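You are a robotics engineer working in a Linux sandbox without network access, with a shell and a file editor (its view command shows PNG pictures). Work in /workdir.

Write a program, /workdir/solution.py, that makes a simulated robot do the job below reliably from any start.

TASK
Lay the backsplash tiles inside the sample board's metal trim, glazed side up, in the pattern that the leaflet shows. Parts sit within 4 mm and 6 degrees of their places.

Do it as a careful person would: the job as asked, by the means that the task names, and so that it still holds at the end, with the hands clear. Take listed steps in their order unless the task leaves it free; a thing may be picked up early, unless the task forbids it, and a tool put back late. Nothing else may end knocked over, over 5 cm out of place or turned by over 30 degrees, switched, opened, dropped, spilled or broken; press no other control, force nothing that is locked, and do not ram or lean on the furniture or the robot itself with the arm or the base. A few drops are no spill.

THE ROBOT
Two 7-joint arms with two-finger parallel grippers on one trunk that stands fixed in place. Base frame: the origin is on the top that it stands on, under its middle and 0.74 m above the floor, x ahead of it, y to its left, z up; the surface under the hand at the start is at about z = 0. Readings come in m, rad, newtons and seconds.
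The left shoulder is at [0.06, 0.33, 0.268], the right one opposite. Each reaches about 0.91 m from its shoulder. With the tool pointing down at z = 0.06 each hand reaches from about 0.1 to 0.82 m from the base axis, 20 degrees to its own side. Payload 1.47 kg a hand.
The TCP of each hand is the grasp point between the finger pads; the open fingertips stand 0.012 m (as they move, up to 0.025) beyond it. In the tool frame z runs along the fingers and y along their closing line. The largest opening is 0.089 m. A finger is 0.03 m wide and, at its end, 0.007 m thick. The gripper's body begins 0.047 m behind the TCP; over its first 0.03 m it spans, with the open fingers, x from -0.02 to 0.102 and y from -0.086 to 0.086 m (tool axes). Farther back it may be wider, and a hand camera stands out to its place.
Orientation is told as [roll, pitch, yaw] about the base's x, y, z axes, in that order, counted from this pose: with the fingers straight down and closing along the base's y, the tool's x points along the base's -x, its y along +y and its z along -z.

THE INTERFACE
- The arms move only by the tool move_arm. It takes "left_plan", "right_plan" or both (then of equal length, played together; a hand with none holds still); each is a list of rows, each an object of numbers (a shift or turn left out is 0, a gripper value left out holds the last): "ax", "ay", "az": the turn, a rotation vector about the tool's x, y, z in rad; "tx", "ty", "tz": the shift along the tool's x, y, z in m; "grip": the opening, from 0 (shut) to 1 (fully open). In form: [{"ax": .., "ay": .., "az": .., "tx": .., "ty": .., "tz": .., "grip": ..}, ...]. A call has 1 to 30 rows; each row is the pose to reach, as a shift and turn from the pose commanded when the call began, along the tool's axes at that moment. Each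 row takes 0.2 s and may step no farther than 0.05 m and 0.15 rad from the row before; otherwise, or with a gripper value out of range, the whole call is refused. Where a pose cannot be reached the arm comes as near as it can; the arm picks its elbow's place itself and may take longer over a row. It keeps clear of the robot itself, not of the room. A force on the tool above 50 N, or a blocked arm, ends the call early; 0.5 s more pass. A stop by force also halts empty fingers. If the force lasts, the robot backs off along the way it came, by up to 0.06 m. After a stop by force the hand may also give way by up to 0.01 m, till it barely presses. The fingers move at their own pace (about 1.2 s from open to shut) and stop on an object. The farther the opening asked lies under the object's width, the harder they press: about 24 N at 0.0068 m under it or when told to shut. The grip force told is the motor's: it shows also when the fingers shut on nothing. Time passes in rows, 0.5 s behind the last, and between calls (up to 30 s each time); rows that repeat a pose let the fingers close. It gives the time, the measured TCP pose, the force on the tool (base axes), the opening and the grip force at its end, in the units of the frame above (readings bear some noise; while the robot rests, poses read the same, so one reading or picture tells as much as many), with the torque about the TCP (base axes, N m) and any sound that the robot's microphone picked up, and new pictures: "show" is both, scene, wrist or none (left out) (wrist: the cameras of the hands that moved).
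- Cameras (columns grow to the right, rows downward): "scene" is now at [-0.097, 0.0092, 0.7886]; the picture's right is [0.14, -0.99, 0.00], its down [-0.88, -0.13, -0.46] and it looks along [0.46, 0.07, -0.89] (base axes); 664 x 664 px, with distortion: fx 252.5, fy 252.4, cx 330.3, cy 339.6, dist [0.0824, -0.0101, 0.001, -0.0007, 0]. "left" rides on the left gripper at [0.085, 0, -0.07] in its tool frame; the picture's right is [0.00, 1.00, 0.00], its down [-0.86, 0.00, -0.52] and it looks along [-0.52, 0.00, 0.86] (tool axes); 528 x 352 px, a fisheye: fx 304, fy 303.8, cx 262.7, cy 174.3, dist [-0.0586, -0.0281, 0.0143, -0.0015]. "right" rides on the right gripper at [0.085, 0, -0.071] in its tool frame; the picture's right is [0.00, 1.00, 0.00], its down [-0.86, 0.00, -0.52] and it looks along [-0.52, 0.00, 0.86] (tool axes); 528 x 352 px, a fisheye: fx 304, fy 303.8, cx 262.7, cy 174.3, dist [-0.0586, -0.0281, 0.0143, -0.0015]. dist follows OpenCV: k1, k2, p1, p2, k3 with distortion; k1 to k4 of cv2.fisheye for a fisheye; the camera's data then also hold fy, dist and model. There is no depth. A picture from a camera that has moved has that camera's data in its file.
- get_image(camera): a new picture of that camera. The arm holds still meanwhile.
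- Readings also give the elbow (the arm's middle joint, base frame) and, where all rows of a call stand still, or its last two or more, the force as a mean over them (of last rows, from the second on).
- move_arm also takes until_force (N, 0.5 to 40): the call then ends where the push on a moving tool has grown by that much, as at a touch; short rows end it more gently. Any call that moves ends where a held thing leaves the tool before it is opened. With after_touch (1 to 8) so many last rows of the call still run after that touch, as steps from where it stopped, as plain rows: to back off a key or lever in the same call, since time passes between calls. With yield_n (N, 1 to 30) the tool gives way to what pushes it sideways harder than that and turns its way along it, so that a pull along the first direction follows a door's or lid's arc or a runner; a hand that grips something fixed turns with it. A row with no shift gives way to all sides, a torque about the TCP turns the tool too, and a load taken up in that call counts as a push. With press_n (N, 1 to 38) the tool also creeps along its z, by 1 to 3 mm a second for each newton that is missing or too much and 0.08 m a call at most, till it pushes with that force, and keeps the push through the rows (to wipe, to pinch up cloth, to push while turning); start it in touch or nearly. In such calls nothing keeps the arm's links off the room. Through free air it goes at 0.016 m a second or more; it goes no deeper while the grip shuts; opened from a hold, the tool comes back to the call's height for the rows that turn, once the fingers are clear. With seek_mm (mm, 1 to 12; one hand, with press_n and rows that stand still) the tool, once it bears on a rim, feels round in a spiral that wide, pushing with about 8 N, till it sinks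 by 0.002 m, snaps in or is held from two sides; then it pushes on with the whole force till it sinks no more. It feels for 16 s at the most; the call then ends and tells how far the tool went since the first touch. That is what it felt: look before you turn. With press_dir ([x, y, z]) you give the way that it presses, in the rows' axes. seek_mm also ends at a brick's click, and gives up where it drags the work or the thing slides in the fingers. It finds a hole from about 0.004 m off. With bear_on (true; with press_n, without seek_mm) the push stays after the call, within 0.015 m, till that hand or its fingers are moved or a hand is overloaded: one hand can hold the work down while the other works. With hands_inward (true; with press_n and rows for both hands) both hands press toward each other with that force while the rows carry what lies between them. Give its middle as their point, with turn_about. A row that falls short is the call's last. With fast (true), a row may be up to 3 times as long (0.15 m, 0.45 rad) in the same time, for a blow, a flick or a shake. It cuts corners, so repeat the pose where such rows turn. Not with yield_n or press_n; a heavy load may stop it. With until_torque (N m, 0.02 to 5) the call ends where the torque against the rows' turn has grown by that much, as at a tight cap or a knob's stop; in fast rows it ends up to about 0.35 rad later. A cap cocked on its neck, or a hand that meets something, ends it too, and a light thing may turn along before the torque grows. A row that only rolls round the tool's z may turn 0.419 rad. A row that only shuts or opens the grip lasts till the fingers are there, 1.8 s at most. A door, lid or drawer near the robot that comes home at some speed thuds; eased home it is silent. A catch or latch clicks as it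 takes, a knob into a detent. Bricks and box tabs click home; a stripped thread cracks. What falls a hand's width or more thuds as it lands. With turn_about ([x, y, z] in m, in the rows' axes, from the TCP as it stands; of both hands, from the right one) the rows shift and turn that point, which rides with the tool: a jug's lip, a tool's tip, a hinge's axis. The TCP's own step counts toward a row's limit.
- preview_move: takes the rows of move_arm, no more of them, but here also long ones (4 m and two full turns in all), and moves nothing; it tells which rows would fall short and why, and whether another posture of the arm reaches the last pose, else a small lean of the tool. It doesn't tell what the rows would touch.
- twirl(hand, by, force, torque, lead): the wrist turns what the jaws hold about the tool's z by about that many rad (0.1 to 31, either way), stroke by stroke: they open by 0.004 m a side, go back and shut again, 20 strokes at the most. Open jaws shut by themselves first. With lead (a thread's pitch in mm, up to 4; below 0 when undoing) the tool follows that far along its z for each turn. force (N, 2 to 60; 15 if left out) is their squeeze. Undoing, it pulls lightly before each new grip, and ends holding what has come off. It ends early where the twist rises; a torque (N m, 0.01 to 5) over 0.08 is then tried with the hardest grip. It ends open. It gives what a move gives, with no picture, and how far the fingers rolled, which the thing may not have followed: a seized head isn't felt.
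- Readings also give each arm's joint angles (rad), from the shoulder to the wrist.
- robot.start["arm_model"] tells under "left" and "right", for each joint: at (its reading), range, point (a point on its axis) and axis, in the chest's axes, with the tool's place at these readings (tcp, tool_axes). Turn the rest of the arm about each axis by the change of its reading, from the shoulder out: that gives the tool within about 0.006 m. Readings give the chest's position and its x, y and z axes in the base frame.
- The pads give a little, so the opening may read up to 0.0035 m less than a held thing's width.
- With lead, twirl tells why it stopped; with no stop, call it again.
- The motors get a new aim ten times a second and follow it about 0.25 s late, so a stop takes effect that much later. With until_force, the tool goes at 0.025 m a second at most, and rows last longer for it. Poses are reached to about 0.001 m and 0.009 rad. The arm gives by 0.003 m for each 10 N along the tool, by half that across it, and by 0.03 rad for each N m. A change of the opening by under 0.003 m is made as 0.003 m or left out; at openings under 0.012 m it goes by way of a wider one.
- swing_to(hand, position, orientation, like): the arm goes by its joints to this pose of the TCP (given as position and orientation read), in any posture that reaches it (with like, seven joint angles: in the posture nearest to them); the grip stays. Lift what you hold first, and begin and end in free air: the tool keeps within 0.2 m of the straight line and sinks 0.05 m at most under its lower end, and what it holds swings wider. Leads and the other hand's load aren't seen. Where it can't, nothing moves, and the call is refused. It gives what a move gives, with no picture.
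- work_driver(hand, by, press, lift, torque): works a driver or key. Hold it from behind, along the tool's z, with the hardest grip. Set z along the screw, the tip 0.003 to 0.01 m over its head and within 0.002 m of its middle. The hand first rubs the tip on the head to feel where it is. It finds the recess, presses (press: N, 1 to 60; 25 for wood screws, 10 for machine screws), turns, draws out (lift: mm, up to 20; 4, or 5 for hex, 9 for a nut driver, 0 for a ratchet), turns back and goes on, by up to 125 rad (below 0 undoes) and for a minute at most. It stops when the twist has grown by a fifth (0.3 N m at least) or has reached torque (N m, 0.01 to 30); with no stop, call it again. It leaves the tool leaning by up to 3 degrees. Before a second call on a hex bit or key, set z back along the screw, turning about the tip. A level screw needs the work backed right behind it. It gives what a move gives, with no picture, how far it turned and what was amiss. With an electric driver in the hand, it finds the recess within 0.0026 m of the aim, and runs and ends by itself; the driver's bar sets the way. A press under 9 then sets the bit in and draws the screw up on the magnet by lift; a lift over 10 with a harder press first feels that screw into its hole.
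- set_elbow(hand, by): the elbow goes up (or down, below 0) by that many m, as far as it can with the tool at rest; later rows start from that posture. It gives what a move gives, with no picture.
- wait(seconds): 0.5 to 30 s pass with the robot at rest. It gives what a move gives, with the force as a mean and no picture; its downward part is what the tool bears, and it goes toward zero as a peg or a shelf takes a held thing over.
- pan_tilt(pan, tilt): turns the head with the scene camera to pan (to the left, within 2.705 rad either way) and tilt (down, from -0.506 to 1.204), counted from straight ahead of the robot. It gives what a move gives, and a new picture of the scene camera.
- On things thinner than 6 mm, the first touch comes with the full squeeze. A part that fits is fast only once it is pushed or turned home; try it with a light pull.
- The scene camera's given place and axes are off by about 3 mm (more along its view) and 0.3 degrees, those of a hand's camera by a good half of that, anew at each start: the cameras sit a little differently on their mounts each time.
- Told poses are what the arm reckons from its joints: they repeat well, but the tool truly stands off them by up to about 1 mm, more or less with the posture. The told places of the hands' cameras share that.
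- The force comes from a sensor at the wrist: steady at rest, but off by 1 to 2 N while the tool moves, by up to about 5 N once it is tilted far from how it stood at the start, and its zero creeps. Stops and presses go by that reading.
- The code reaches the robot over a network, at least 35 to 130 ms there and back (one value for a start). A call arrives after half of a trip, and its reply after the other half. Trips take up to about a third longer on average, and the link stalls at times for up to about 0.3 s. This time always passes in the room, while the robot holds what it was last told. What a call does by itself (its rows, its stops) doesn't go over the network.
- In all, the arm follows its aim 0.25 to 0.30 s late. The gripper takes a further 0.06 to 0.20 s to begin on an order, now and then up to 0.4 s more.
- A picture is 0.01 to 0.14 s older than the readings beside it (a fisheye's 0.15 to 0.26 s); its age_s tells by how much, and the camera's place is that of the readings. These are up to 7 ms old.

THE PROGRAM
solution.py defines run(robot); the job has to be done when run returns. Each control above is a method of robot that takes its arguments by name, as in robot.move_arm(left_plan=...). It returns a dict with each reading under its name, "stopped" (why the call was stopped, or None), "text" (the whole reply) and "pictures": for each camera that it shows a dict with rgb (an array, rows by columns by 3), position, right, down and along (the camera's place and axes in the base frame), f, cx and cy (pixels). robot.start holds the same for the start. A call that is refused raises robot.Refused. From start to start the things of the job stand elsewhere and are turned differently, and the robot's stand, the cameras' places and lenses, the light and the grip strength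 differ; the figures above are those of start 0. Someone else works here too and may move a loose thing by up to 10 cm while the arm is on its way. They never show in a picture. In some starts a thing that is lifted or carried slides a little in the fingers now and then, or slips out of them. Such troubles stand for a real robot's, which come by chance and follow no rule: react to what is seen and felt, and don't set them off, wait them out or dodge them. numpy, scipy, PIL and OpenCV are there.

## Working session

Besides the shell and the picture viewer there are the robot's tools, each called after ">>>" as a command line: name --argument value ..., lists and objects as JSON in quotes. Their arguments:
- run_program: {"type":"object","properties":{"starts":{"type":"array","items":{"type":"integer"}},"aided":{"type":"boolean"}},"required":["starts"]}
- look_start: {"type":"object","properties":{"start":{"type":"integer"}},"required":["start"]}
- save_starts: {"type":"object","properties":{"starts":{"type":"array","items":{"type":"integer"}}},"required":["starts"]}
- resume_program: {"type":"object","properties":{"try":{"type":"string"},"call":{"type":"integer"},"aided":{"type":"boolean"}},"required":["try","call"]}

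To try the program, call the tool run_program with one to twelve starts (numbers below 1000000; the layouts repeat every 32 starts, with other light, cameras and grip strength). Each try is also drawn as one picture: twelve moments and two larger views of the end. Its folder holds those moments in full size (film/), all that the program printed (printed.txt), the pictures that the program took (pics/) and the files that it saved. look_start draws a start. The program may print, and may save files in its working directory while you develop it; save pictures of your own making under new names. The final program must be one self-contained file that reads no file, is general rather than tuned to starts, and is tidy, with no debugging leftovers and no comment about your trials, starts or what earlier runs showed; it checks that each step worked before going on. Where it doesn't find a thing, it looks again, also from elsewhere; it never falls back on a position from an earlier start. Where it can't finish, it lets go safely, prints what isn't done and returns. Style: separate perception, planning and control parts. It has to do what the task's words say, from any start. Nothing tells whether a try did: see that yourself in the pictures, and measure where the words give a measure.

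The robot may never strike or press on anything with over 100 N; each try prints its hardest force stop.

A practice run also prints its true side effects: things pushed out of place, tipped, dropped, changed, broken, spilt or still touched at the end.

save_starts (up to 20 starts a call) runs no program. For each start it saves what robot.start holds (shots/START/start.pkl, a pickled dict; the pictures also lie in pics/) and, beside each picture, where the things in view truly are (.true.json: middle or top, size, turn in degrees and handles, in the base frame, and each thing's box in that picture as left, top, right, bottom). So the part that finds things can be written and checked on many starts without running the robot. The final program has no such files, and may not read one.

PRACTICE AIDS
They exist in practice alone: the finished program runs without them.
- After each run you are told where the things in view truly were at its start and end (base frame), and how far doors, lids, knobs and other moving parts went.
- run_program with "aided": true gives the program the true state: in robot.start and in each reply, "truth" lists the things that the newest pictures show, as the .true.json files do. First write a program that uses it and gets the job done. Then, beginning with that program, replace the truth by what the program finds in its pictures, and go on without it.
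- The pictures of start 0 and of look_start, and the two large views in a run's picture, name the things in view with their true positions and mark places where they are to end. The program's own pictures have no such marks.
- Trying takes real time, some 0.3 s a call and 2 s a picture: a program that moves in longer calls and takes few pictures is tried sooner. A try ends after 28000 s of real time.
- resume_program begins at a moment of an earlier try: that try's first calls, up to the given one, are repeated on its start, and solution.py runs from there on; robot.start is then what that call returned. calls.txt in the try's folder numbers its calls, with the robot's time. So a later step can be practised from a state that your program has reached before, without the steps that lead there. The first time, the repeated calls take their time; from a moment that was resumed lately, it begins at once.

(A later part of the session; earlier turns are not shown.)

```bash
cd /workdir && cat dev/p3b_steps.py dev/p4a_arm.py
```

```text
# ----------------------------------------------------------------------------
# Planning: grasps, drags and the way into a slot
# ----------------------------------------------------------------------------

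# The joints between laid tiles leave no room for a finger, so a tile is held by the top of its
# sides only, and let go when it is in its slot with the fingertips just over its neighbours.
GRIP_DEPTH = 0.0045
FINGER_CLEARANCE = 0.0013
FINGER_WIDTH = 0.030
FINGER_THICKNESS = 0.007
HOVER_HEIGHT = LAID_TOP + THICKNESS + 0.015

# "hold" is the tool's pose in the tile's frame. A step without a slot leaves its tile on the table.
Grasp = namedtuple("Grasp", "hold opening cost")
Carry = namedtuple("Carry", "side tile grasp target slot")
Drag = namedtuple("Drag", "side tile touch end shift slot")


def finger_room(tool, opening, width, solids):
    """How far the open fingers keep from what they go down beside."""
    tips = apply(tool, [(x * FINGER_WIDTH / 2, y * width / 2, tip_reach(width)) for y in (-1, 1) for x in (-1, 1)])
    room = 0.02
    for sign, lowest in zip((-1, 1), tips[:, 2].reshape(2, 2).min(axis=1)):
        for solid in solids:
            if solid.top > lowest - 0.001:
                near, far = sorted(sign * np.array([width / 2, opening / 2 + FINGER_THICKNESS + 0.25 * (solid.top - lowest)]))
                section = at_height(box(-FINGER_WIDTH / 2, near, FINGER_WIDTH / 2, far), tip_reach(width))
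                room = min(room, gap_between(apply(tool, section)[::-1, :2], solid.outline))
    return room


def grasps(scene, tile, without, least_room=0.002):
    """The ways to grip a tile across its width where it lies."""
    kind = KINDS[tile.kind]
    solids = [solid for solid in scene.solids(without) if gap_between(tile.outline, solid.outline) < 0.05]
    found = []
    for heading in np.pi / 2 * np.array((1, -1, 0, 2) if kind.symmetry == 4 else (1, -1)):
        for along in kind.grips:
            hold = hand_pose((0, along, tip_reach(kind.width) - GRIP_DEPTH), heading)
            clear = hand_room(scene, tile.pose @ hold)
            for play in (0.014, 0.008) if clear > 0.004 else ():
                room = finger_room(tile.pose @ hold, kind.width + play, kind.width, solids)
                if room > least_room:
                    cost = (15 * abs(along - kind.grips[0]) + 40 * (0.014 - play) + 60 * max(0, 0.007 - room)
                            + 25 * max(0, 0.02 - clear) + sum(np.allclose(hold, old) for old in tile.holds))
                    found.append(Grasp(hold, kind.width + play, cost))
                    break
    return found


def strain(chain, scene, tool, margin=0.0):
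    """A cost for working near the limits of an arm's reach, or None beyond them."""
    if not chain.reaches(tool, margin):
        return None
    radius, clear = chain.polar(tool[:3, 3])[0], hand_room(scene, tool)
    if clear < 0.004 + margin / 2:
        return None
    return (4 * max(0, radius - 0.58) + 15 * max(0, 0.225 - radius) + 25 * max(0, 0.02 - clear)
            + 25 * max(0, 0.23 - chain.from_other_arm(tool[:3, 3])) + 0.6 * max(0, abs(chain.spin(tool)) - 2.2))


def takings(scene, chains, tile, without, margin=0.0):
    """The ways for an arm to take a tile, even if that lies off by the margin: cost, side and grasp."""
    return [(grasp.cost + cost, side, grasp) for grasp in grasps(scene, tile, without, 0.002 + 0.4 * margin)
            for side, chain in chains.items()
            if (cost := strain(chain, scene, tile.pose @ grasp.hold, margin)) is not None]


def carries(scene, chains, tile, ways, place, slot, at_work=None):
    """The carries to a place that begin with one of these ways to take a tile, each with its cost."""
    found = []
    for taking, side, grasp in ways:
        chain, start = chains[side], tile.pose @ grasp.hold
        for target in alike_poses(tile.kind, place):
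            goal = shifted(target @ grasp.hold, (0, 0, GRIP_DEPTH))
            putting = strain(chain, scene, goal)
            if putting is not None:
                effort = distance(start, goal) + 0.08 * abs(chain.spin(goal) - chain.spin(start))
                found.append((taking + putting + effort + 0.15 * (side != at_work), Carry(side, tile, grasp, target, slot)))
    return found


def least_cost(options):
    return min((option[0] for option in options), default=np.inf)


def cheapest(options, count):
    return [step for _, step in sorted(options, key=lambda option: option[0])[:count]]


def on_table(scene, outline):
    return outside_by(scene.table, outline).max() < -0.025 and 0.0 < outline[:, 0].min() < outline[:, 0].max() < 0.66


def free_places(scene, tile, near):
    """Poses on the bare table with room around the tile, the nearest first."""
    solids = scene.solids(tile)
    points = area_points(scene.table, 0.03)
    poses = []
    for yaw in yaw_of(tile.pose) + np.arange(0, 2 * np.pi / KINDS[tile.kind].symmetry, np.pi / 4):
        outline = footprint(flat(0, 0, 0, yaw), KINDS[tile.kind].outline)
        room = np.min([gap_between(outline, solid.outline, points) for solid in solids], axis=0)
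        poses += [flat(*point, THICKNESS, yaw) for point in points[room > 0.028] if on_table(scene, outline + point)]
    return sorted(poses, key=lambda pose: distance(pose, near))


def handovers(scene, chains, tile, slot):
    """Carries to a free place from which the tile can be laid with another grip or by the other arm."""
    place = scene.board @ slot_pose(PATTERN[slot])
    ways = takings(scene, chains, tile, tile)
    options = []
    for spot in free_places(scene, tile, blend(flat(*tile.pose[:2, 3]), place, 0.5))[:1500] if ways else ():
        there = carries(scene, chains, tile, ways, spot, None)
        if there and (distance(spot, tile.pose) > 0.02 or abs(wrap(yaw_of(spot) - yaw_of(tile.pose))) > 0.3):
            moved = Tile(tile.kind, spot)
            onward = carries(scene, chains, moved, takings(scene, chains, moved, tile, 0.01), place, slot)
            if onward:
                options.append((least_cost(there) + least_cost(onward), cheapest(there, 1)[0]))
        if len(options) >= 25 and least_cost(options) < 0.5 + 0.02 * len(options):
            break
    return cheapest(options, 6)


def touch_pose(point, heading, bearing, lean):
    """The shut fingertips on a point, the hand leaning toward the bearing."""
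    tool = hand_pose((0, 0, 0), heading, lean * np.array([-np.sin(bearing), np.cos(bearing), 0]))
    corner = np.sign(np.round(-tool[2, :2], 2)) * (FINGER_WIDTH / 2, FINGER_THICKNESS)
    return shifted(tool, point - apply(tool, (*corner, tip_reach(0.0))))


def touches(scene, chains, tile, shift, slot=None):
    """Drags of a tile by this shift with the shut fingertips on its face, each with its cost."""
    kind = KINDS[tile.kind]
    points = apply(tile.pose, at_height(area_points(inset(kind.outline, 0.006), 0.003), 0.0))
    offsets = points - apply(tile.pose, (*kind.middle, 0))
    ahead = np.append(shift, 0) / (np.linalg.norm(shift) + 0.005)
    swerve = np.linalg.norm(offsets, axis=1) + 2 * np.abs(np.cross(offsets, ahead)[:, 2]) - 0.8 * offsets @ ahead
    solids, options = scene.supports(tile), []
    for side, chain in chains.items():
        radii = np.linalg.norm(points[:, :2] - chain.base, axis=1)
        crowding = np.maximum(0, OTHER_ARM_RADIUS + 0.01 - chain.from_other_arm(points))
        choices = {np.argmin(swerve + 50 * (np.maximum(0, least - radii) + crowding)) for least in (0.122, 0.132, 0.145)}
        for best in choices:
            start, end = points[best], points[best] + (*shift, 0)
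            far, lean = max(radii[best], chain.polar(end)[0]), chain.lean_needed(start)
            last_lean = max(chain.lean_needed(end), min(lean, 0.1))
            if far > FARTHEST or crowding[best] > 0.01 or last_lean > 5 * lean + 1e-9:
                continue
            for aside, spin in product((0.0, 0.5, -0.5) if lean else (0.0,), (1.57, -1.57, 0.0)):
                bearing = chain.polar(start)[1] + aside
                touch, last = (touch_pose(point, bearing + spin, bearing, angle / np.cos(aside))
                               for point, angle in ((start, lean), (end, last_lean)))
                way = [blend(touch, last, share) for share in (0.0, 0.33, 0.67, 1.0)]
                clear = min(min(hand_room(scene, tool), headroom(solids, tool)) for tool in way)
                if clear > 0.004 and abs(chain.spin(last)) < WRIST_RANGE:
                    awkward = (spin == 0) != (radii[best] < 0.142)
                    cost = swerve[best] + 0.1 * far + 0.04 * awkward + 0.02 * abs(aside) + 2 * max(0, 0.02 - clear)
                    options.append((cost, Drag(side, tile, touch, last, shift, slot)))
    return options


def free_shifts(scene, tile):
    """Shifts by which a tile can be slid, each with a cost for its length and for what it grazes, the best first."""
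    bottom = tile.corners[:, 2].min()
    shifts = np.array([length * np.array([np.cos(angle), np.sin(angle)])
                       for length in np.arange(0.02, 0.29, 0.015) for angle in np.arange(32) * np.pi / 16])
    costs = np.linalg.norm(shifts, axis=1)
    for wall in scene.solids(tile):
        if wall.top > bottom + 0.003:
            now = gap_between(tile.outline, wall.outline)
            gaps = gap_between(tile.outline, wall.outline, np.linspace(0.1 * shifts, shifts, 10)).min(axis=0)
            bump = 0.1 if wall.top < PLATE_TOP - 0.003 else np.inf
            costs += 6 * np.maximum(0, min(now, 0.015) - gaps) + np.where(gaps < min(now, 0.004) - 0.001, bump, 0)
    return [(costs[i], shifts[i]) for i in np.argsort(costs)
            if costs[i] < np.inf and on_table(scene, tile.outline + shifts[i])]


def drags_to_free(scene, chains, tile):
    """Drags that bring a tile to where it can be taken, or else a bit away from the arms' feet."""
    def from_feet(pose):
        return min(np.linalg.norm(pose[:2, 3] - scene.feet, axis=1))

    options, halfway = [], []
    for cost, shift in free_shifts(scene, tile):
        moved = Tile(tile.kind, resting_pose(tile.kind, shifted(tile.pose, (*shift, 0)), scene.supports(tile)))
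        taking = least_cost(takings(scene, chains, moved, tile, 0.015))
        gain = from_feet(moved.pose) - from_feet(tile.pose)
        if taking < np.inf:
            options += [(cost + 0.15 * taking + extra, drag) for extra, drag in
                        sorted(touches(scene, chains, tile, shift), key=lambda option: option[0])[:4]]
        elif gain > 0.03 and len(halfway) < 20:
            halfway += [(cost - 2 * gain + extra, drag) for extra, drag in touches(scene, chains, tile, shift)]
        if len(options) >= 40:
            break
    return cheapest(options, 20) + cheapest(halfway, 10)


def clearances(scene, slot, shifts):
    """How surely a slot's tile passes the trim, and the laid tiles, at each of these shifts from its place."""
    outline = Tile(PATTERN[slot].kind, slot_pose(PATTERN[slot])).outline
    return [np.prod([expit(gap_between(outline, other, shifts) / 0.0002)
                     for other in others if gap_between(outline, other) < 0.01], axis=0)
            for others in (TRIM_BARS, scene.laid_outlines(slot))]


def entry_pose(scene, slot, blocked):
    """The pose on the board at which a slot's tile is most likely to go in.

    "blocked" lists the poses at which it came to a stop before. The height of each tells whether it
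    met the trim or a tile, and so to which side the measurements may be off.
    """
    place = slot_pose(PATTERN[slot])
    errors = area_points(box(-0.003, -0.003, 0.003, 0.003), 0.0004)
    belief = (1 + (errors ** 2).sum(axis=1) / 0.0015 ** 2) ** -3
    for pose in blocked:
        trim, tiles = clearances(scene, slot, (pose - place)[:2, 3] + errors)
        on_trim = pose[2, 3] - THICKNESS < (TRIM_TOP + LAID_TOP) / 2
        belief *= 0.8 * (tiles * (1 - trim) if on_trim else 1 - tiles) + 0.2 * (1 - trim * tiles) + 1e-4
    shifts = area_points(box(-0.004, -0.004, 0.004, 0.004), 0.0003)
    trim, tiles = clearances(scene, slot, shifts[:, None] + errors)
    chances = (trim * tiles) @ belief / belief.sum()
    return slot_pose(PATTERN[slot], shifts[np.argmax(chances - np.linalg.norm(shifts - PATTERN[slot].snug, axis=1))])


def seat_pose(slot):
    return slot_pose(PATTERN[slot], PATTERN[slot].snug)


def misplacement(slot, pose):
    """How far a pose on the board is from a slot's place, and by how much it is turned."""
    place = slot_pose(PATTERN[slot])
    return distance(pose, place), abs(wrap(yaw_of(nearest_alike(PATTERN[slot].kind, pose, place)) - yaw_of(place)))


def is_in_place(slot, pose):
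    shift, turn = misplacement(slot, pose)
    return shift < 0.0034 and turn < np.radians(4.5)


def next_steps(scene, chains, slot, at_work):
    """Steps that bring a slot nearer to being filled, the preferred ones first."""
    kind = PATTERN[slot].kind
    place = scene.board @ slot_pose(PATTERN[slot])
    strays = [tile for tile in scene.loose if scene.on_board(tile)]
    tiles = [tile for tile in strays if tile.kind == kind] or [tile for tile in scene.loose if tile.kind == kind]
    for tile in strays:
        if tile.kind != kind and gap_between(tile.outline, Tile(kind, place).outline) < 0:
            yield from handovers(scene, chains, tile, [other.kind for other in PATTERN].index(tile.kind))
            yield from drags_to_free(scene, chains, tile)
            return
    slides = []
    for tile in tiles:
        shift, turn = misplacement(slot, inverse(scene.board) @ tile.pose)
        if shift < 0.03 and turn < 0.12:
            slides += cheapest(touches(scene, chains, tile, (scene.board @ seat_pose(slot) - tile.pose)[:2, 3], slot), 9)
    if slides and slides[0].tile.drags < 2:
        yield from slides
    yield from cheapest([option for tile in tiles for option in
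                         carries(scene, chains, tile, takings(scene, chains, tile, tile), place, slot, at_work)], 10)
    for tile in tiles:
        yield from handovers(scene, chains, tile, slot)
    yield from slides
    for tile in sorted(tiles, key=lambda tile: (tile.drags, -min(np.linalg.norm(tile.pose[:2, 3] - scene.feet, axis=1)))):
        yield from drags_to_free(scene, chains, tile)


def carry_height(scene, tile, hold):
    """The TCP's height at which a held tile passes over all that lies on the table."""
    highest = max(solid.top for solid in scene.supports(tile))
    return max(highest, LAID_TOP) + HOVER_HEIGHT - LAID_TOP + hold[2, 3]


def look_pose(grip):
    """Where the hand stops over a grip, with its fingertips clear of the board, to look."""
    return raised(grip, max(grip[2, 3] + 0.03, LAID_TOP + 0.036))


def whole_path(chain, scene, start, step):
    """All that the hand goes through for a step, or None if there is no free way."""
    if isinstance(step, Drag):
        there = route(chain, scene, start, step.touch)
        return there and there + [[step.end]]
    grip = step.tile.pose @ step.grasp.hold
    there = route(chain, scene, start, grip)
    onward = route(chain, scene, grip, shifted(step.target @ step.grasp.hold, (0, 0, GRIP_DEPTH)),
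                   carry_height(scene, step.tile, step.grasp.hold), loaded_hand(step.tile.kind, inverse(step.grasp.hold)))
    return there and onward and there + onward


def lowest_fingertip(tool, opening):
    corners = box(-FINGER_WIDTH / 2, -opening / 2 - FINGER_THICKNESS, FINGER_WIDTH / 2, opening / 2 + FINGER_THICKNESS)
    return float(apply(tool, at_height(corners, tip_reach(opening)))[:, 2].min())


def release_pose(target, held, width):
    """The tool's pose that has the held tile over its target and the fingertips just over the target's face."""
    tool = target @ inverse(held)
    return shifted(tool, (0, 0, max(0.0, target[2, 3] + FINGER_CLEARANCE - lowest_fingertip(tool, width))))


# ----------------------------------------------------------------------------
# Control: one arm
# ----------------------------------------------------------------------------


class Link:
    """The connection to the robot, with the newest readings."""

    def __init__(self, robot):
        self.robot = robot
        self.readings = dict(robot.start)

    def call(self, name, **arguments):
        reply = getattr(self.robot, name)(**arguments)
        if "left_position" in reply or "right_position" in reply:
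            self.readings.update(reply)
        return reply

    def picture(self, camera):
        return self.call("get_image", camera=camera)["pictures"][camera]


class Arm:
    ROW_KEYS = ("tx", "ty", "tz", "ax", "ay", "az")
    ROW_TURN = 0.135

    def __init__(self, link, name):
        self.link, self.name = link, name
        self.chain = Chain(link.readings["arm_model"][name], link.readings["chest position"])
        self.mount = np.eye(4)

    def reading(self, what):
        return self.link.readings[f"{self.name}_{what}"]

    @property
    def pose(self):
        turn = Rotation.from_euler("xyz", self.reading("orientation")).as_matrix()
        return frame(self.reading("position"), turn @ TOOL_DOWN)

    @property
    def opening(self):
        return self.reading("grip_width")

    @property
    def bones(self):
        return self.chain.bones(self.reading("joint angles"))

    @property
    def is_twisted(self):
        """Whether the shoulder is turning over, so that the elbow can't be raised any more."""
        return abs(self.reading("joint angles")[2]) > 1.3

    @property
    def touches_laid_face(self):
        """Whether the shut fingertips stand as high as the face of a tile that lies flat on the board."""
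        return abs(lowest_fingertip(self.pose, 0.0) - LAID_TOP) < 0.002

    def _rows(self, start, poses, opening):
        rows, last = [], np.zeros(3)
        for pose in poses:
            turn = turn_between(start, pose)
            axis = turn / (np.linalg.norm(turn) + 1e-12)
            last = turn + axis * 2 * np.pi * np.round((last - turn) @ axis / (2 * np.pi))
            rows.append(dict(zip(self.ROW_KEYS, map(float, [*apply(inverse(start), pose[:3, 3]), *last]))))
        return rows if opening is None else [dict(row, grip=min(1.0, opening / FULL_OPENING)) for row in rows]

    def _send(self, poses, opening=None, **options):
        return self.link.call("move_arm", **{f"{self.name}_plan": self._rows(self.pose, poses, opening)}, **options)

    def can_follow(self, legs, opening):
        start = hand_pose(self.pose[:3, 3], heading_and_lean(self.pose)[0]) if tilt_of(self.pose) < 0.03 else self.pose
        rows = self._rows(start, divide(start, legs, 0.2, 1.0), opening)
        try:
            reply = self.link.call("preview_move", **{f"{self.name}_plan": rows})
        except self.link.robot.Refused:
            return False
        return "every row is in reach" in reply["text"]

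    def follow(self, legs, step=0.04, opening=None, **options):
        """Moves along the legs of a path, with a short rest after each. Tells why it stopped, or None."""
        poses = divide(self.pose, legs, step, self.ROW_TURN, rest="until_force" not in options)
        while poses:
            first = divide(self.pose, [poses[:1]], 0.049, 0.149)
            batch, poses = (first + poses[1:])[:30], (first + poses[1:])[30:]
            stopped = self._send(batch, opening, **options)["stopped"]
            if stopped:
                return stopped
            if np.linalg.norm(self.pose[:3, 3] - batch[-1][:3, 3]) > 0.012:
                return "fell short"
        return None

    def go(self, pose, **options):
        return self.follow([[pose]], **options)

    def settle(self, pose, tolerance=0.0004, tries=5):
        """Works off the joints' play with small corrections, unless something holds against them."""
        force = np.array(self.reading("wrist_force"))
        for _ in range(tries):
            error = inverse(self.pose) @ pose
            turn = np.abs(turn_between(self.pose, pose)) * [0.03, 0.04, 0.07]
            pushing = np.linalg.norm(self.reading("wrist_force") - force) > 3.5
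            if pushing or max(np.abs(error[:3, 3]).max(), turn.max()) < tolerance:
                break
            self._send(divide(self.pose, [[pose]], 0.005, 0.05))

    def rub(self, goal):
        """Moves to a pose with the fingertips pressed down, in stages that each change the lean only a little."""
        for stage in divide(self.pose, [[goal]], 0.1, 0.07):
            start = self.pose
            poses = [start] + divide(start, [[shifted(stage, (0, 0, start[2, 3] - stage[2, 3]))]], 0.006, 0.03, rest=True)
            if self._send(poses, press_n=6, press_dir=(-start[2, :3]).tolist())["stopped"]:
                break

    def feel_round(self):
        """Rubs in a small spiral until what the fingertips press on sinks."""
        self.link.call("move_arm", **{f"{self.name}_plan": [{}] * 3}, press_n=6, seek_mm=4)

    def raise_elbow(self):
        if abs(self.chain.swivel(self.reading("joint angles"))) > 0.3:
            self.link.call("set_elbow", hand=self.name, by=0.4)

    def grip(self, opening):
        self.link.call("move_arm", **{f"{self.name}_plan": [{"grip": min(1.0, opening / FULL_OPENING)}]})

    def swing(self, pose):
        """Goes to a pose by the joints, in the plain elbow-up posture."""
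        orientation = Rotation.from_matrix(pose[:3, :3] @ TOOL_DOWN).as_euler("xyz")
        self.link.call("swing_to", hand=self.name, position=pose[:3, 3].tolist(),
                       orientation=orientation.tolist(), like=self.chain.plain_posture(pose))
```

```bash
cd /workdir && cat dev/p2b_find.py dev/p2c_close.py
```

```text
# ----------------------------------------------------------------------------
# Perception: finding the board, the leaflet and the tiles
# ----------------------------------------------------------------------------

LEAST_QUALITY = 0.45


def ramp(value, start, end):
    return np.clip((value - start) / (end - start), 0, 1)


def likeness(kind, colour):
    """How much colours look like a kind of tile, or like the board, from 0 to 1."""
    light, red, blue = np.moveaxis(colour, -1, 0)
    plain = ramp(red, -0.35, -0.25) * ramp(blue, 0.02, 0.1) * ramp(blue, 0.5, 0.35)
    if kind == "green":
        return ramp(red, -0.12, -0.3) * ramp(blue, 0.25, 0.1)
    if kind == "yellow":
        return ramp(blue, -0.12, -0.4) * ramp(red, -0.22, -0.08)
    if kind == "liner":
        return np.maximum(ramp(light, -0.25, -0.7) * ramp(np.hypot(red, blue - 0.1), 0.4, 0.28),
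                          0.6 * plain * ramp(light, 0.15, -0.15))
    if kind == "white":
        return plain * ramp(light, -0.15, 0.5)
    if kind == "flower":
        return ramp(blue, 0.2, 0.38) * ramp(red, -0.08, -0.18)
    return ramp(np.hypot(red, blue), 0.05, 0.12)


def wood_colour(view):
    """The colour of the bare table in this view."""
    colour, seen = view.colours(at_height(area_points(box(0.1, -0.55, 0.55, 0.55), 0.01), 0.0))
    colour = colour[seen] + view.wood
    return np.median(colour[colour[:, 2] < np.percentile(colour[:, 2], 60)], axis=0)


class Chart:
    """The colours on a rectangle in the xy plane of a frame, as one view shows them."""

    def __init__(self, view, plane, area, cell):
        low, high = area.min(axis=0), area.max(axis=0)
        self.cell = cell
        self.points = np.moveaxis(np.mgrid[low[0]:high[0]:cell, low[1]:high[1]:cell], 0, -1)
        flat_points = np.dstack([self.points, np.zeros(self.points.shape[:2])])
        self.colour, self.seen = view.colours(apply(plane, flat_points))

    def peaks(self, scores, apart, count, least):
        size = 2 * int(apart / self.cell) + 1
        cells = np.argwhere((scores == cv2.dilate(scores, np.ones((size, size)))) & (scores > least))
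        return sorted(map(tuple, cells), key=lambda cell: -scores[cell])[:count]

    def blobs(self, kind, outline, symmetry, count, least=0.2):
        """Where an outline holds more of a kind's colour than its surroundings: x, y and yaw, best first."""
        seen = self.seen.astype(np.float32)
        like = likeness(kind, self.colour).astype(np.float32) * seen + 0.3 * (1 - seen)
        margin = 3.5 * self.cell
        half = int((np.linalg.norm(outline, axis=1).max() + margin) / self.cell) + 1
        offsets = np.moveaxis(np.mgrid[-half:half + 1, -half:half + 1], 0, -1) * self.cell
        yaws = np.arange(0, 2 * np.pi / symmetry, 2.6 / half)
        scores = []
        for yaw in yaws:
            out = outside_by(footprint(flat(0, 0, 0, yaw), outline), offsets)
            inside = (out < 0) & (out > (-0.009 if kind == "flower" else -0.03))
            around = (out > 0.5 * self.cell) & (out < margin)
            scores.append(cv2.filter2D(like, -1, (inside / inside.sum() - around / around.sum()).astype(np.float32)))
        best, which = np.max(scores, axis=0), np.argmax(scores, axis=0)
        return [(*self.points[cell], yaws[which[cell]]) for cell in self.peaks(best, 0.02, count, least)]


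def planar(shift, turn, height=0.0, tilt=0.0):
    """Sizes for the six parameters of a pose on the table."""
    return [shift, shift, height, tilt, tilt, turn]


def board_yaws(pose):
    """The board's pose, and the one with its label on the other side of the same plate."""
    return pose, pose @ flat(0, PLATE[:, 1].min() + PLATE[:, 1].max(), 0, np.pi)


def find_board(views, blockers=()):
    middle = PLATE.mean(axis=0)
    fits = []
    for view in views:
        for x, y, yaw in Chart(view, flat(0, 0, PLATE_TOP), SEARCHED, 0.006).blobs("board", PLATE - middle, 2, 3, 0.3):
            for pose in board_yaws(flat(x, y, 0, yaw) @ flat(*-middle)):
                fitter = EdgeFitter([view], BOARD_EDGES, pose, planar(0.01, 0.1), blockers)
                fit = fitter.search(planar(0.012, 0.06)).refine()
                if np.isnan(fit.support[8:12]).sum() <= 1:
                    fits.append((np.nanmean(fit.support[:16]) + label_contrast(view, fit.pose), fit.pose))
    score, pose = max(fits, key=lambda fit: fit[0], default=(0, None))
    return pose if score > 0.5 else None


def label_contrast(view, board):
    """How much yellower the label's place is than the rim across from it."""
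    blues = []
    for y in (LABEL[:, 1].mean(), (TRIM_OUTSIDE[:, 1].max() + PLATE[:, 1].max()) / 2):
        colour, seen = view.colours(apply(board, [(x, y, PLATE_TOP) for x in np.linspace(-0.07, 0.07, 15)]))
        blues.append(np.median(colour[seen, 2]) if seen.any() else np.nan)
    return float(np.clip(np.nan_to_num(blues[1] - blues[0]), -0.15, 0.15))


def plan_picture(cell):
    """The finished board as the leaflet prints it from above."""
    shades = {"green": (-0.6, -0.4, -0.1), "yellow": (-0.2, 0.3, -0.7), "liner": (-1.2, -0.05, 0.1),
              "white": (0.0, -0.05, 0.05), "flower": (-0.4, -0.25, 0.4)}
    points = np.moveaxis(np.mgrid[-0.185:0.185:cell, -0.12:0.12:cell], 0, -1)
    picture = np.zeros((*points.shape[:2], 3), np.float32) + np.float32((0.15, -0.05, 0.1))
    picture[outside_by(PLATE, points) < 0] = (-0.7, -0.05, 0.1)
    for slot in PATTERN:
        picture[outside_by(footprint(slot_pose(slot), KINDS[slot.kind].outline), points) < 0.0005] = shades[slot.kind]
    return cv2.GaussianBlur(picture, (0, 0), 0.8)


def find_leaflet(view):
    """Finds the leaflet by its plan, which has to show the pattern that is going to be laid."""
    cell = 0.002
    plan = plan_picture(cell / LEAFLET_PLAN_SCALE)
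    plan_at = apply(SHEET, (*LEAFLET_PLAN_AT, 0.0))
    fits = []
    for yaw in np.radians([-90, -75, -105]):
        plane = flat(0.55, 0, 0, yaw) @ SHEET
        chart = Chart(view, plane, box(-0.6, -0.2, 0.6, 0.3), cell)
        scores = cv2.matchTemplate(chart.colour, plan, cv2.TM_CCOEFF_NORMED)
        for row, column in chart.peaks(scores, 0.04, 2, 0.5):
            middle = chart.points[row + plan.shape[0] // 2, column + plan.shape[1] // 2]
            point = view.at_level(apply(plane, (*middle, 0)), plan_at[2])
            fitter = EdgeFitter([view], LEAFLET_EDGES, flat(*point[:2], 0, yaw) @ flat(*-plan_at[:2]), planar(0.02, 0.2))
            fit = fitter.search(planar(0.025, 0.14)).refine()
            fits.append((fit.quality + scores[row, column], shifted(fit.pose, point - apply(fit.pose, plan_at))))
    score, pose = max(fits, key=lambda fit: fit[0], default=(0, None))
    return pose if score > 1.0 else None


def find_table(view):
    """The table's outline: the searched area, cut off at both sides where the wood ends."""
    chart = Chart(view, np.eye(4), box(0.3, SEARCHED[0, 1], 0.7, SEARCHED[2, 1]), 0.005)
    wooden = ((0.55 - likeness("board", chart.colour)) * chart.seen).sum(axis=0)
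    ys = chart.points[0, :, 1]
    right, left = (ys[outward][np.cumsum(wooden[outward]).argmax()]
                   for outward in (np.flatnonzero(ys < -0.35)[::-1], np.flatnonzero(ys > 0.35)))
    return box(SEARCHED[0, 0], right, SEARCHED[2, 0], left)


def glaze_mark(view, kind, pose):
    """From 0 to 1, how well the place of a tile's face is seen and has its colour."""
    outline = KINDS[kind].outline
    points = area_points(inset(outline, 0.003), 0.004)
    if kind == "flower":
        points = points[outside_by(outline, points) > -0.009]
    colour, seen = view.colours(apply(pose, at_height(points, 0.0)))
    if seen.mean() < 0.4:
        return 0.0
    return float(ramp(np.percentile(likeness(kind, colour[seen]), 65), 0.0, 0.3) * (0.7 + 0.3 * seen.mean()))


def judge_tile(view, kind, fit):
    """The fitted tile with a mark from 0 to 1 for its edges and its colour together."""
    edges = np.fmax.reduce(fit.support.reshape(-1, 4)[:2])
    unseen = np.isnan(edges).sum()
    if unseen > 1:
        return Tile(kind, fit.pose, 0.0)
    mark = (np.nanmean(edges) + np.nanmin(edges)) / 2 * glaze_mark(view, kind, fit.pose)
    return Tile(kind, fit.pose, float(mark * 0.8 ** unseen))


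def resting_pose(kind, pose, supports):
    """How a tile over this place lies on what is under it."""
    outline = inset(KINDS[kind].outline, 0.0007)
    place = flat(*pose[:2, 3], 0, yaw_of(pose))
    points = np.vstack([rim_points(outline, 0.002), area_points(outline, 0.006)])
    heights = np.zeros(len(points))
    for solid in supports:
        heights = np.maximum(heights, solid.top * (outside_by(solid.outline, footprint(place, points)) < 0))
    if np.ptp(heights) < 0.001:
        return shifted(place, (0, 0, heights.max() + THICKNESS))
    slope_x, slope_y, level = linprog([*KINDS[kind].middle, 1], -at_height(points, 1.0), -heights,
                                      bounds=[(-0.6, 0.6), (-0.6, 0.6), (0, 1)]).x
    return place @ frame((0, 0, level + THICKNESS), (np.arctan(slope_y), -np.arctan(slope_x), 0))


def locate_tile(view, kind, guess, supports, shift=0.006, turn=0.1):
    """Fits a tile near a guess, in each way that it could lie there."""
    near = [solid for solid in supports if gap_between(Tile(kind, guess).outline, solid.outline) < 0.006]
    rests = []
    for offset in 0.0035 * np.array([(0, 0), *disc((0, 0), 1.0)[::2]])[:7 if near else 1]:
        rest = resting_pose(kind, shifted(guess, (*offset, 0)), near)
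        if all(abs(rest[2, 3] - other[2, 3]) > 0.002 or np.linalg.norm(turn_between(rest, other)) > 0.05
               for other in rests):
            rests.append(rest)
    tiles = []
    for rest in rests:
        start = frame(view.at_level(guess[:3, 3], rest[2, 3]), rest[:3, :3])
        leaning = tilt_of(rest) > 0.02
        fitter = EdgeFitter([view], tile_edges(kind), start, planar(0.01, 0.2, 0.001, 0.02 * leaning))
        tile = judge_tile(view, kind, fitter.search(planar(shift, turn)).refine((2.0, 1.5, 1.0, 0.7)))
        tile.pose[:3, 3] = view.at_level(tile.pose[:3, 3], (tile.pose if leaning else rest)[2, 3])
        tile.quality *= 0.9 if leaning else 1.0
        tiles.append(tile)
    return max(tiles, key=lambda tile: tile.quality)


def spot_tiles(view, kinds, area, scene, also_on_board):
    """Candidates for loose tiles of these kinds within an area."""
    supports = Scene(scene.board, scene.leaflet, scene.table, scene.feet, [], scene.laid).supports()
    plate = footprint(scene.board, PLATE)
    found = []
    for height in (THICKNESS, LAID_TOP + 0.005)[:1 + also_on_board]:
        chart = Chart(view, flat(0, 0, height), area, 0.003)
        for kind in kinds:
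            outline, symmetry = KINDS[kind].outline, KINDS[kind].symmetry
            for x, y, yaw in chart.blobs(kind, outline, symmetry, 10 if kind == "white" else 5):
                point, guess = np.array([x, y]), flat(x, y, height, yaw)
                off_plate = outside_by(plate, point)
                if (off_plate < 0.01 if height == THICKNESS else off_plate > 0.04) or any(
                        outside_by(solid.outline, point) < 0 for solid in scene.uprights()):
                    continue
                if not any(tile.kind == kind and distance(tile.pose, guess) < 0.012 for tile in scene.laid_tiles()):
                    found.append(locate_tile(view, kind, guess, supports if also_on_board else [],
                                             0.006, 0.2 if kind == "flower" else 0.1))
    return found


def choose_tiles(candidates, wanted, known=()):
    """The best candidates that aren't each other or a known tile, no more of each kind than wanted."""
    chosen = []
    for tile in sorted(candidates, key=lambda tile: -tile.quality):
        same = any(gap_between(tile.outline, other.outline) < -0.012 and abs(tile.top - other.top) < 0.007
                   or tile.kind == other.kind and distance(tile.pose, other.pose) < 0.02
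                   for other in [*chosen, *known])
        if tile.quality > LEAST_QUALITY and not same and sum(t.kind == tile.kind for t in chosen) < wanted[tile.kind]:
            chosen.append(tile)
    return chosen


# ----------------------------------------------------------------------------
# Perception: measuring at close range
# ----------------------------------------------------------------------------

MOUNT_PLAY = [0.002] * 3 + [0.003] * 3


def calibrate_hand(views, board):
    """The board's pose and a hand camera's true mount, from views with different turns of the hand."""
    fits = []
    for pose in board_yaws(board):
        rough = EdgeFitter(views[:1], BOARD_EDGES, pose, planar(0.01, 0.05)).search(planar(0.014, 0.03)).refine()
        fitter = EdgeFitter(views, BOARD_EDGES, rough.pose, planar(0.01, 0.05, 0.0003, 0.0005) + MOUNT_PLAY)
        fits.append(fitter.refine((6, 4, 2.5, 1.5, 1.0, 0.7)))
    return max(fits, key=lambda fit: fit.quality)


def calibrate_head(view, board):
    """The head camera's true mount, from the board at its known place."""
    fitter = EdgeFitter([view], BOARD_EDGES, board, [0] * 6 + [0.003] * 3 + [0.004] * 3)
    return fitter.search([0] * 6 + [0.012, 0.012]).refine().mount


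def levelled(pose, z, about=(0.0, 0.0)):
    """The level pose at a height that agrees with this one at a point of its own."""
    return flat(*apply(pose, (*about, 0))[:2], z, yaw_of(pose)) @ flat(-about[0], -about[1])


def refit_board(view, scene, about, others=(), landmarks=False):
    """The board's pose as this view shows it around one of its points, or None if it isn't there.

    "others" are tiles that hide some of it. With "landmarks" the bright laid tiles count as part of it.
    """
    hiding = [tile.corners for tile in others]
    faces = [edge._replace(weight=0.6) for slot, pose in scene.laid.items() if landmarks and PATTERN[slot].kind != "liner"
             for edge in face_edges(PATTERN[slot].kind, 1, pose)]

    def fitter(shift, turn):
        return EdgeFitter([view], BOARD_EDGES, scene.board, planar(shift, turn, 0.0005, 0.002),
                          hiding + [tile.corners for tile in scene.laid_tiles()]).add([view], faces, hiding)

    fit = fitter(0.0006, 0.002).refine((2.5, 1.5, 1.0, 0.7))
    if fit.quality < 0.6:
        wider = fitter(0.005, 0.03).search(planar(0.008, 0.03)).refine()
        fit = wider if wider.quality > fit.quality + 0.1 else fit
    return levelled(fit.pose, 0.0, about) if fit.quality > 0.42 else None


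def refit_laid(view, scene, slot, shift=0.003):
    """A laid tile's pose on the board as this view shows it, or None if it isn't seen there."""
    kind, pose = PATTERN[slot].kind, scene.laid[slot]
    if kind != "liner":
        fitter = EdgeFitter([view], face_edges(kind, 1), scene.board @ pose, planar(0.002, 0.04))
        tile = judge_tile(view, kind, fitter.search(planar(shift, 12 * shift)).refine())
        return inverse(scene.board) @ tile.pose if tile.quality > 0.35 else None
    # A liner is as dark as the joints: only a side that borders on the bare board tells where it lies.
    bare = [edge for edge in face_edges(kind, -1)[1::2]
            if all(outside_by(outline, apply(pose, (edge.start + edge.end) / 2 - 0.008 * edge.inward)) > 0
                   for outline in scene.laid_outlines(slot))]
    if bare:
        fitter = EdgeFitter([view], bare, scene.board @ pose, (0.002, 0, 0, 0, 0, 0.02))
        fit = fitter.search((shift, 0, 0, 0, 0, 8 * shift)).refine()
        pose = inverse(scene.board) @ fit.pose if fit.quality > 0.4 else None
    return pose if pose is not None and glaze_mark(view, kind, scene.board @ pose) > 0.5 else None


def refit_held(view, kind, expected):
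    """The pose of the tile between the fingers, where it can slide and tip, or None if it isn't seen."""
    edges = tile_edges(kind)
    firm = EdgeFitter([view], edges, expected, (0.001, 0.003, 0.0004, 0, 0, 0.006)).search((0.0016, 0.004)).refine()
    centred = expected @ flat((inverse(expected) @ firm.pose)[0, 3], 0)
    fitter = EdgeFitter([view], edges, centred, (0.0007, 0.01, 0.003, 0.08, 0, 0.006))
    slid = fitter.search((0, 0.014, 0.005, 0.2)).refine()
    best = slid if slid.quality > firm.quality + 0.12 else firm
    return best.pose if best.quality > 0.45 else None
```

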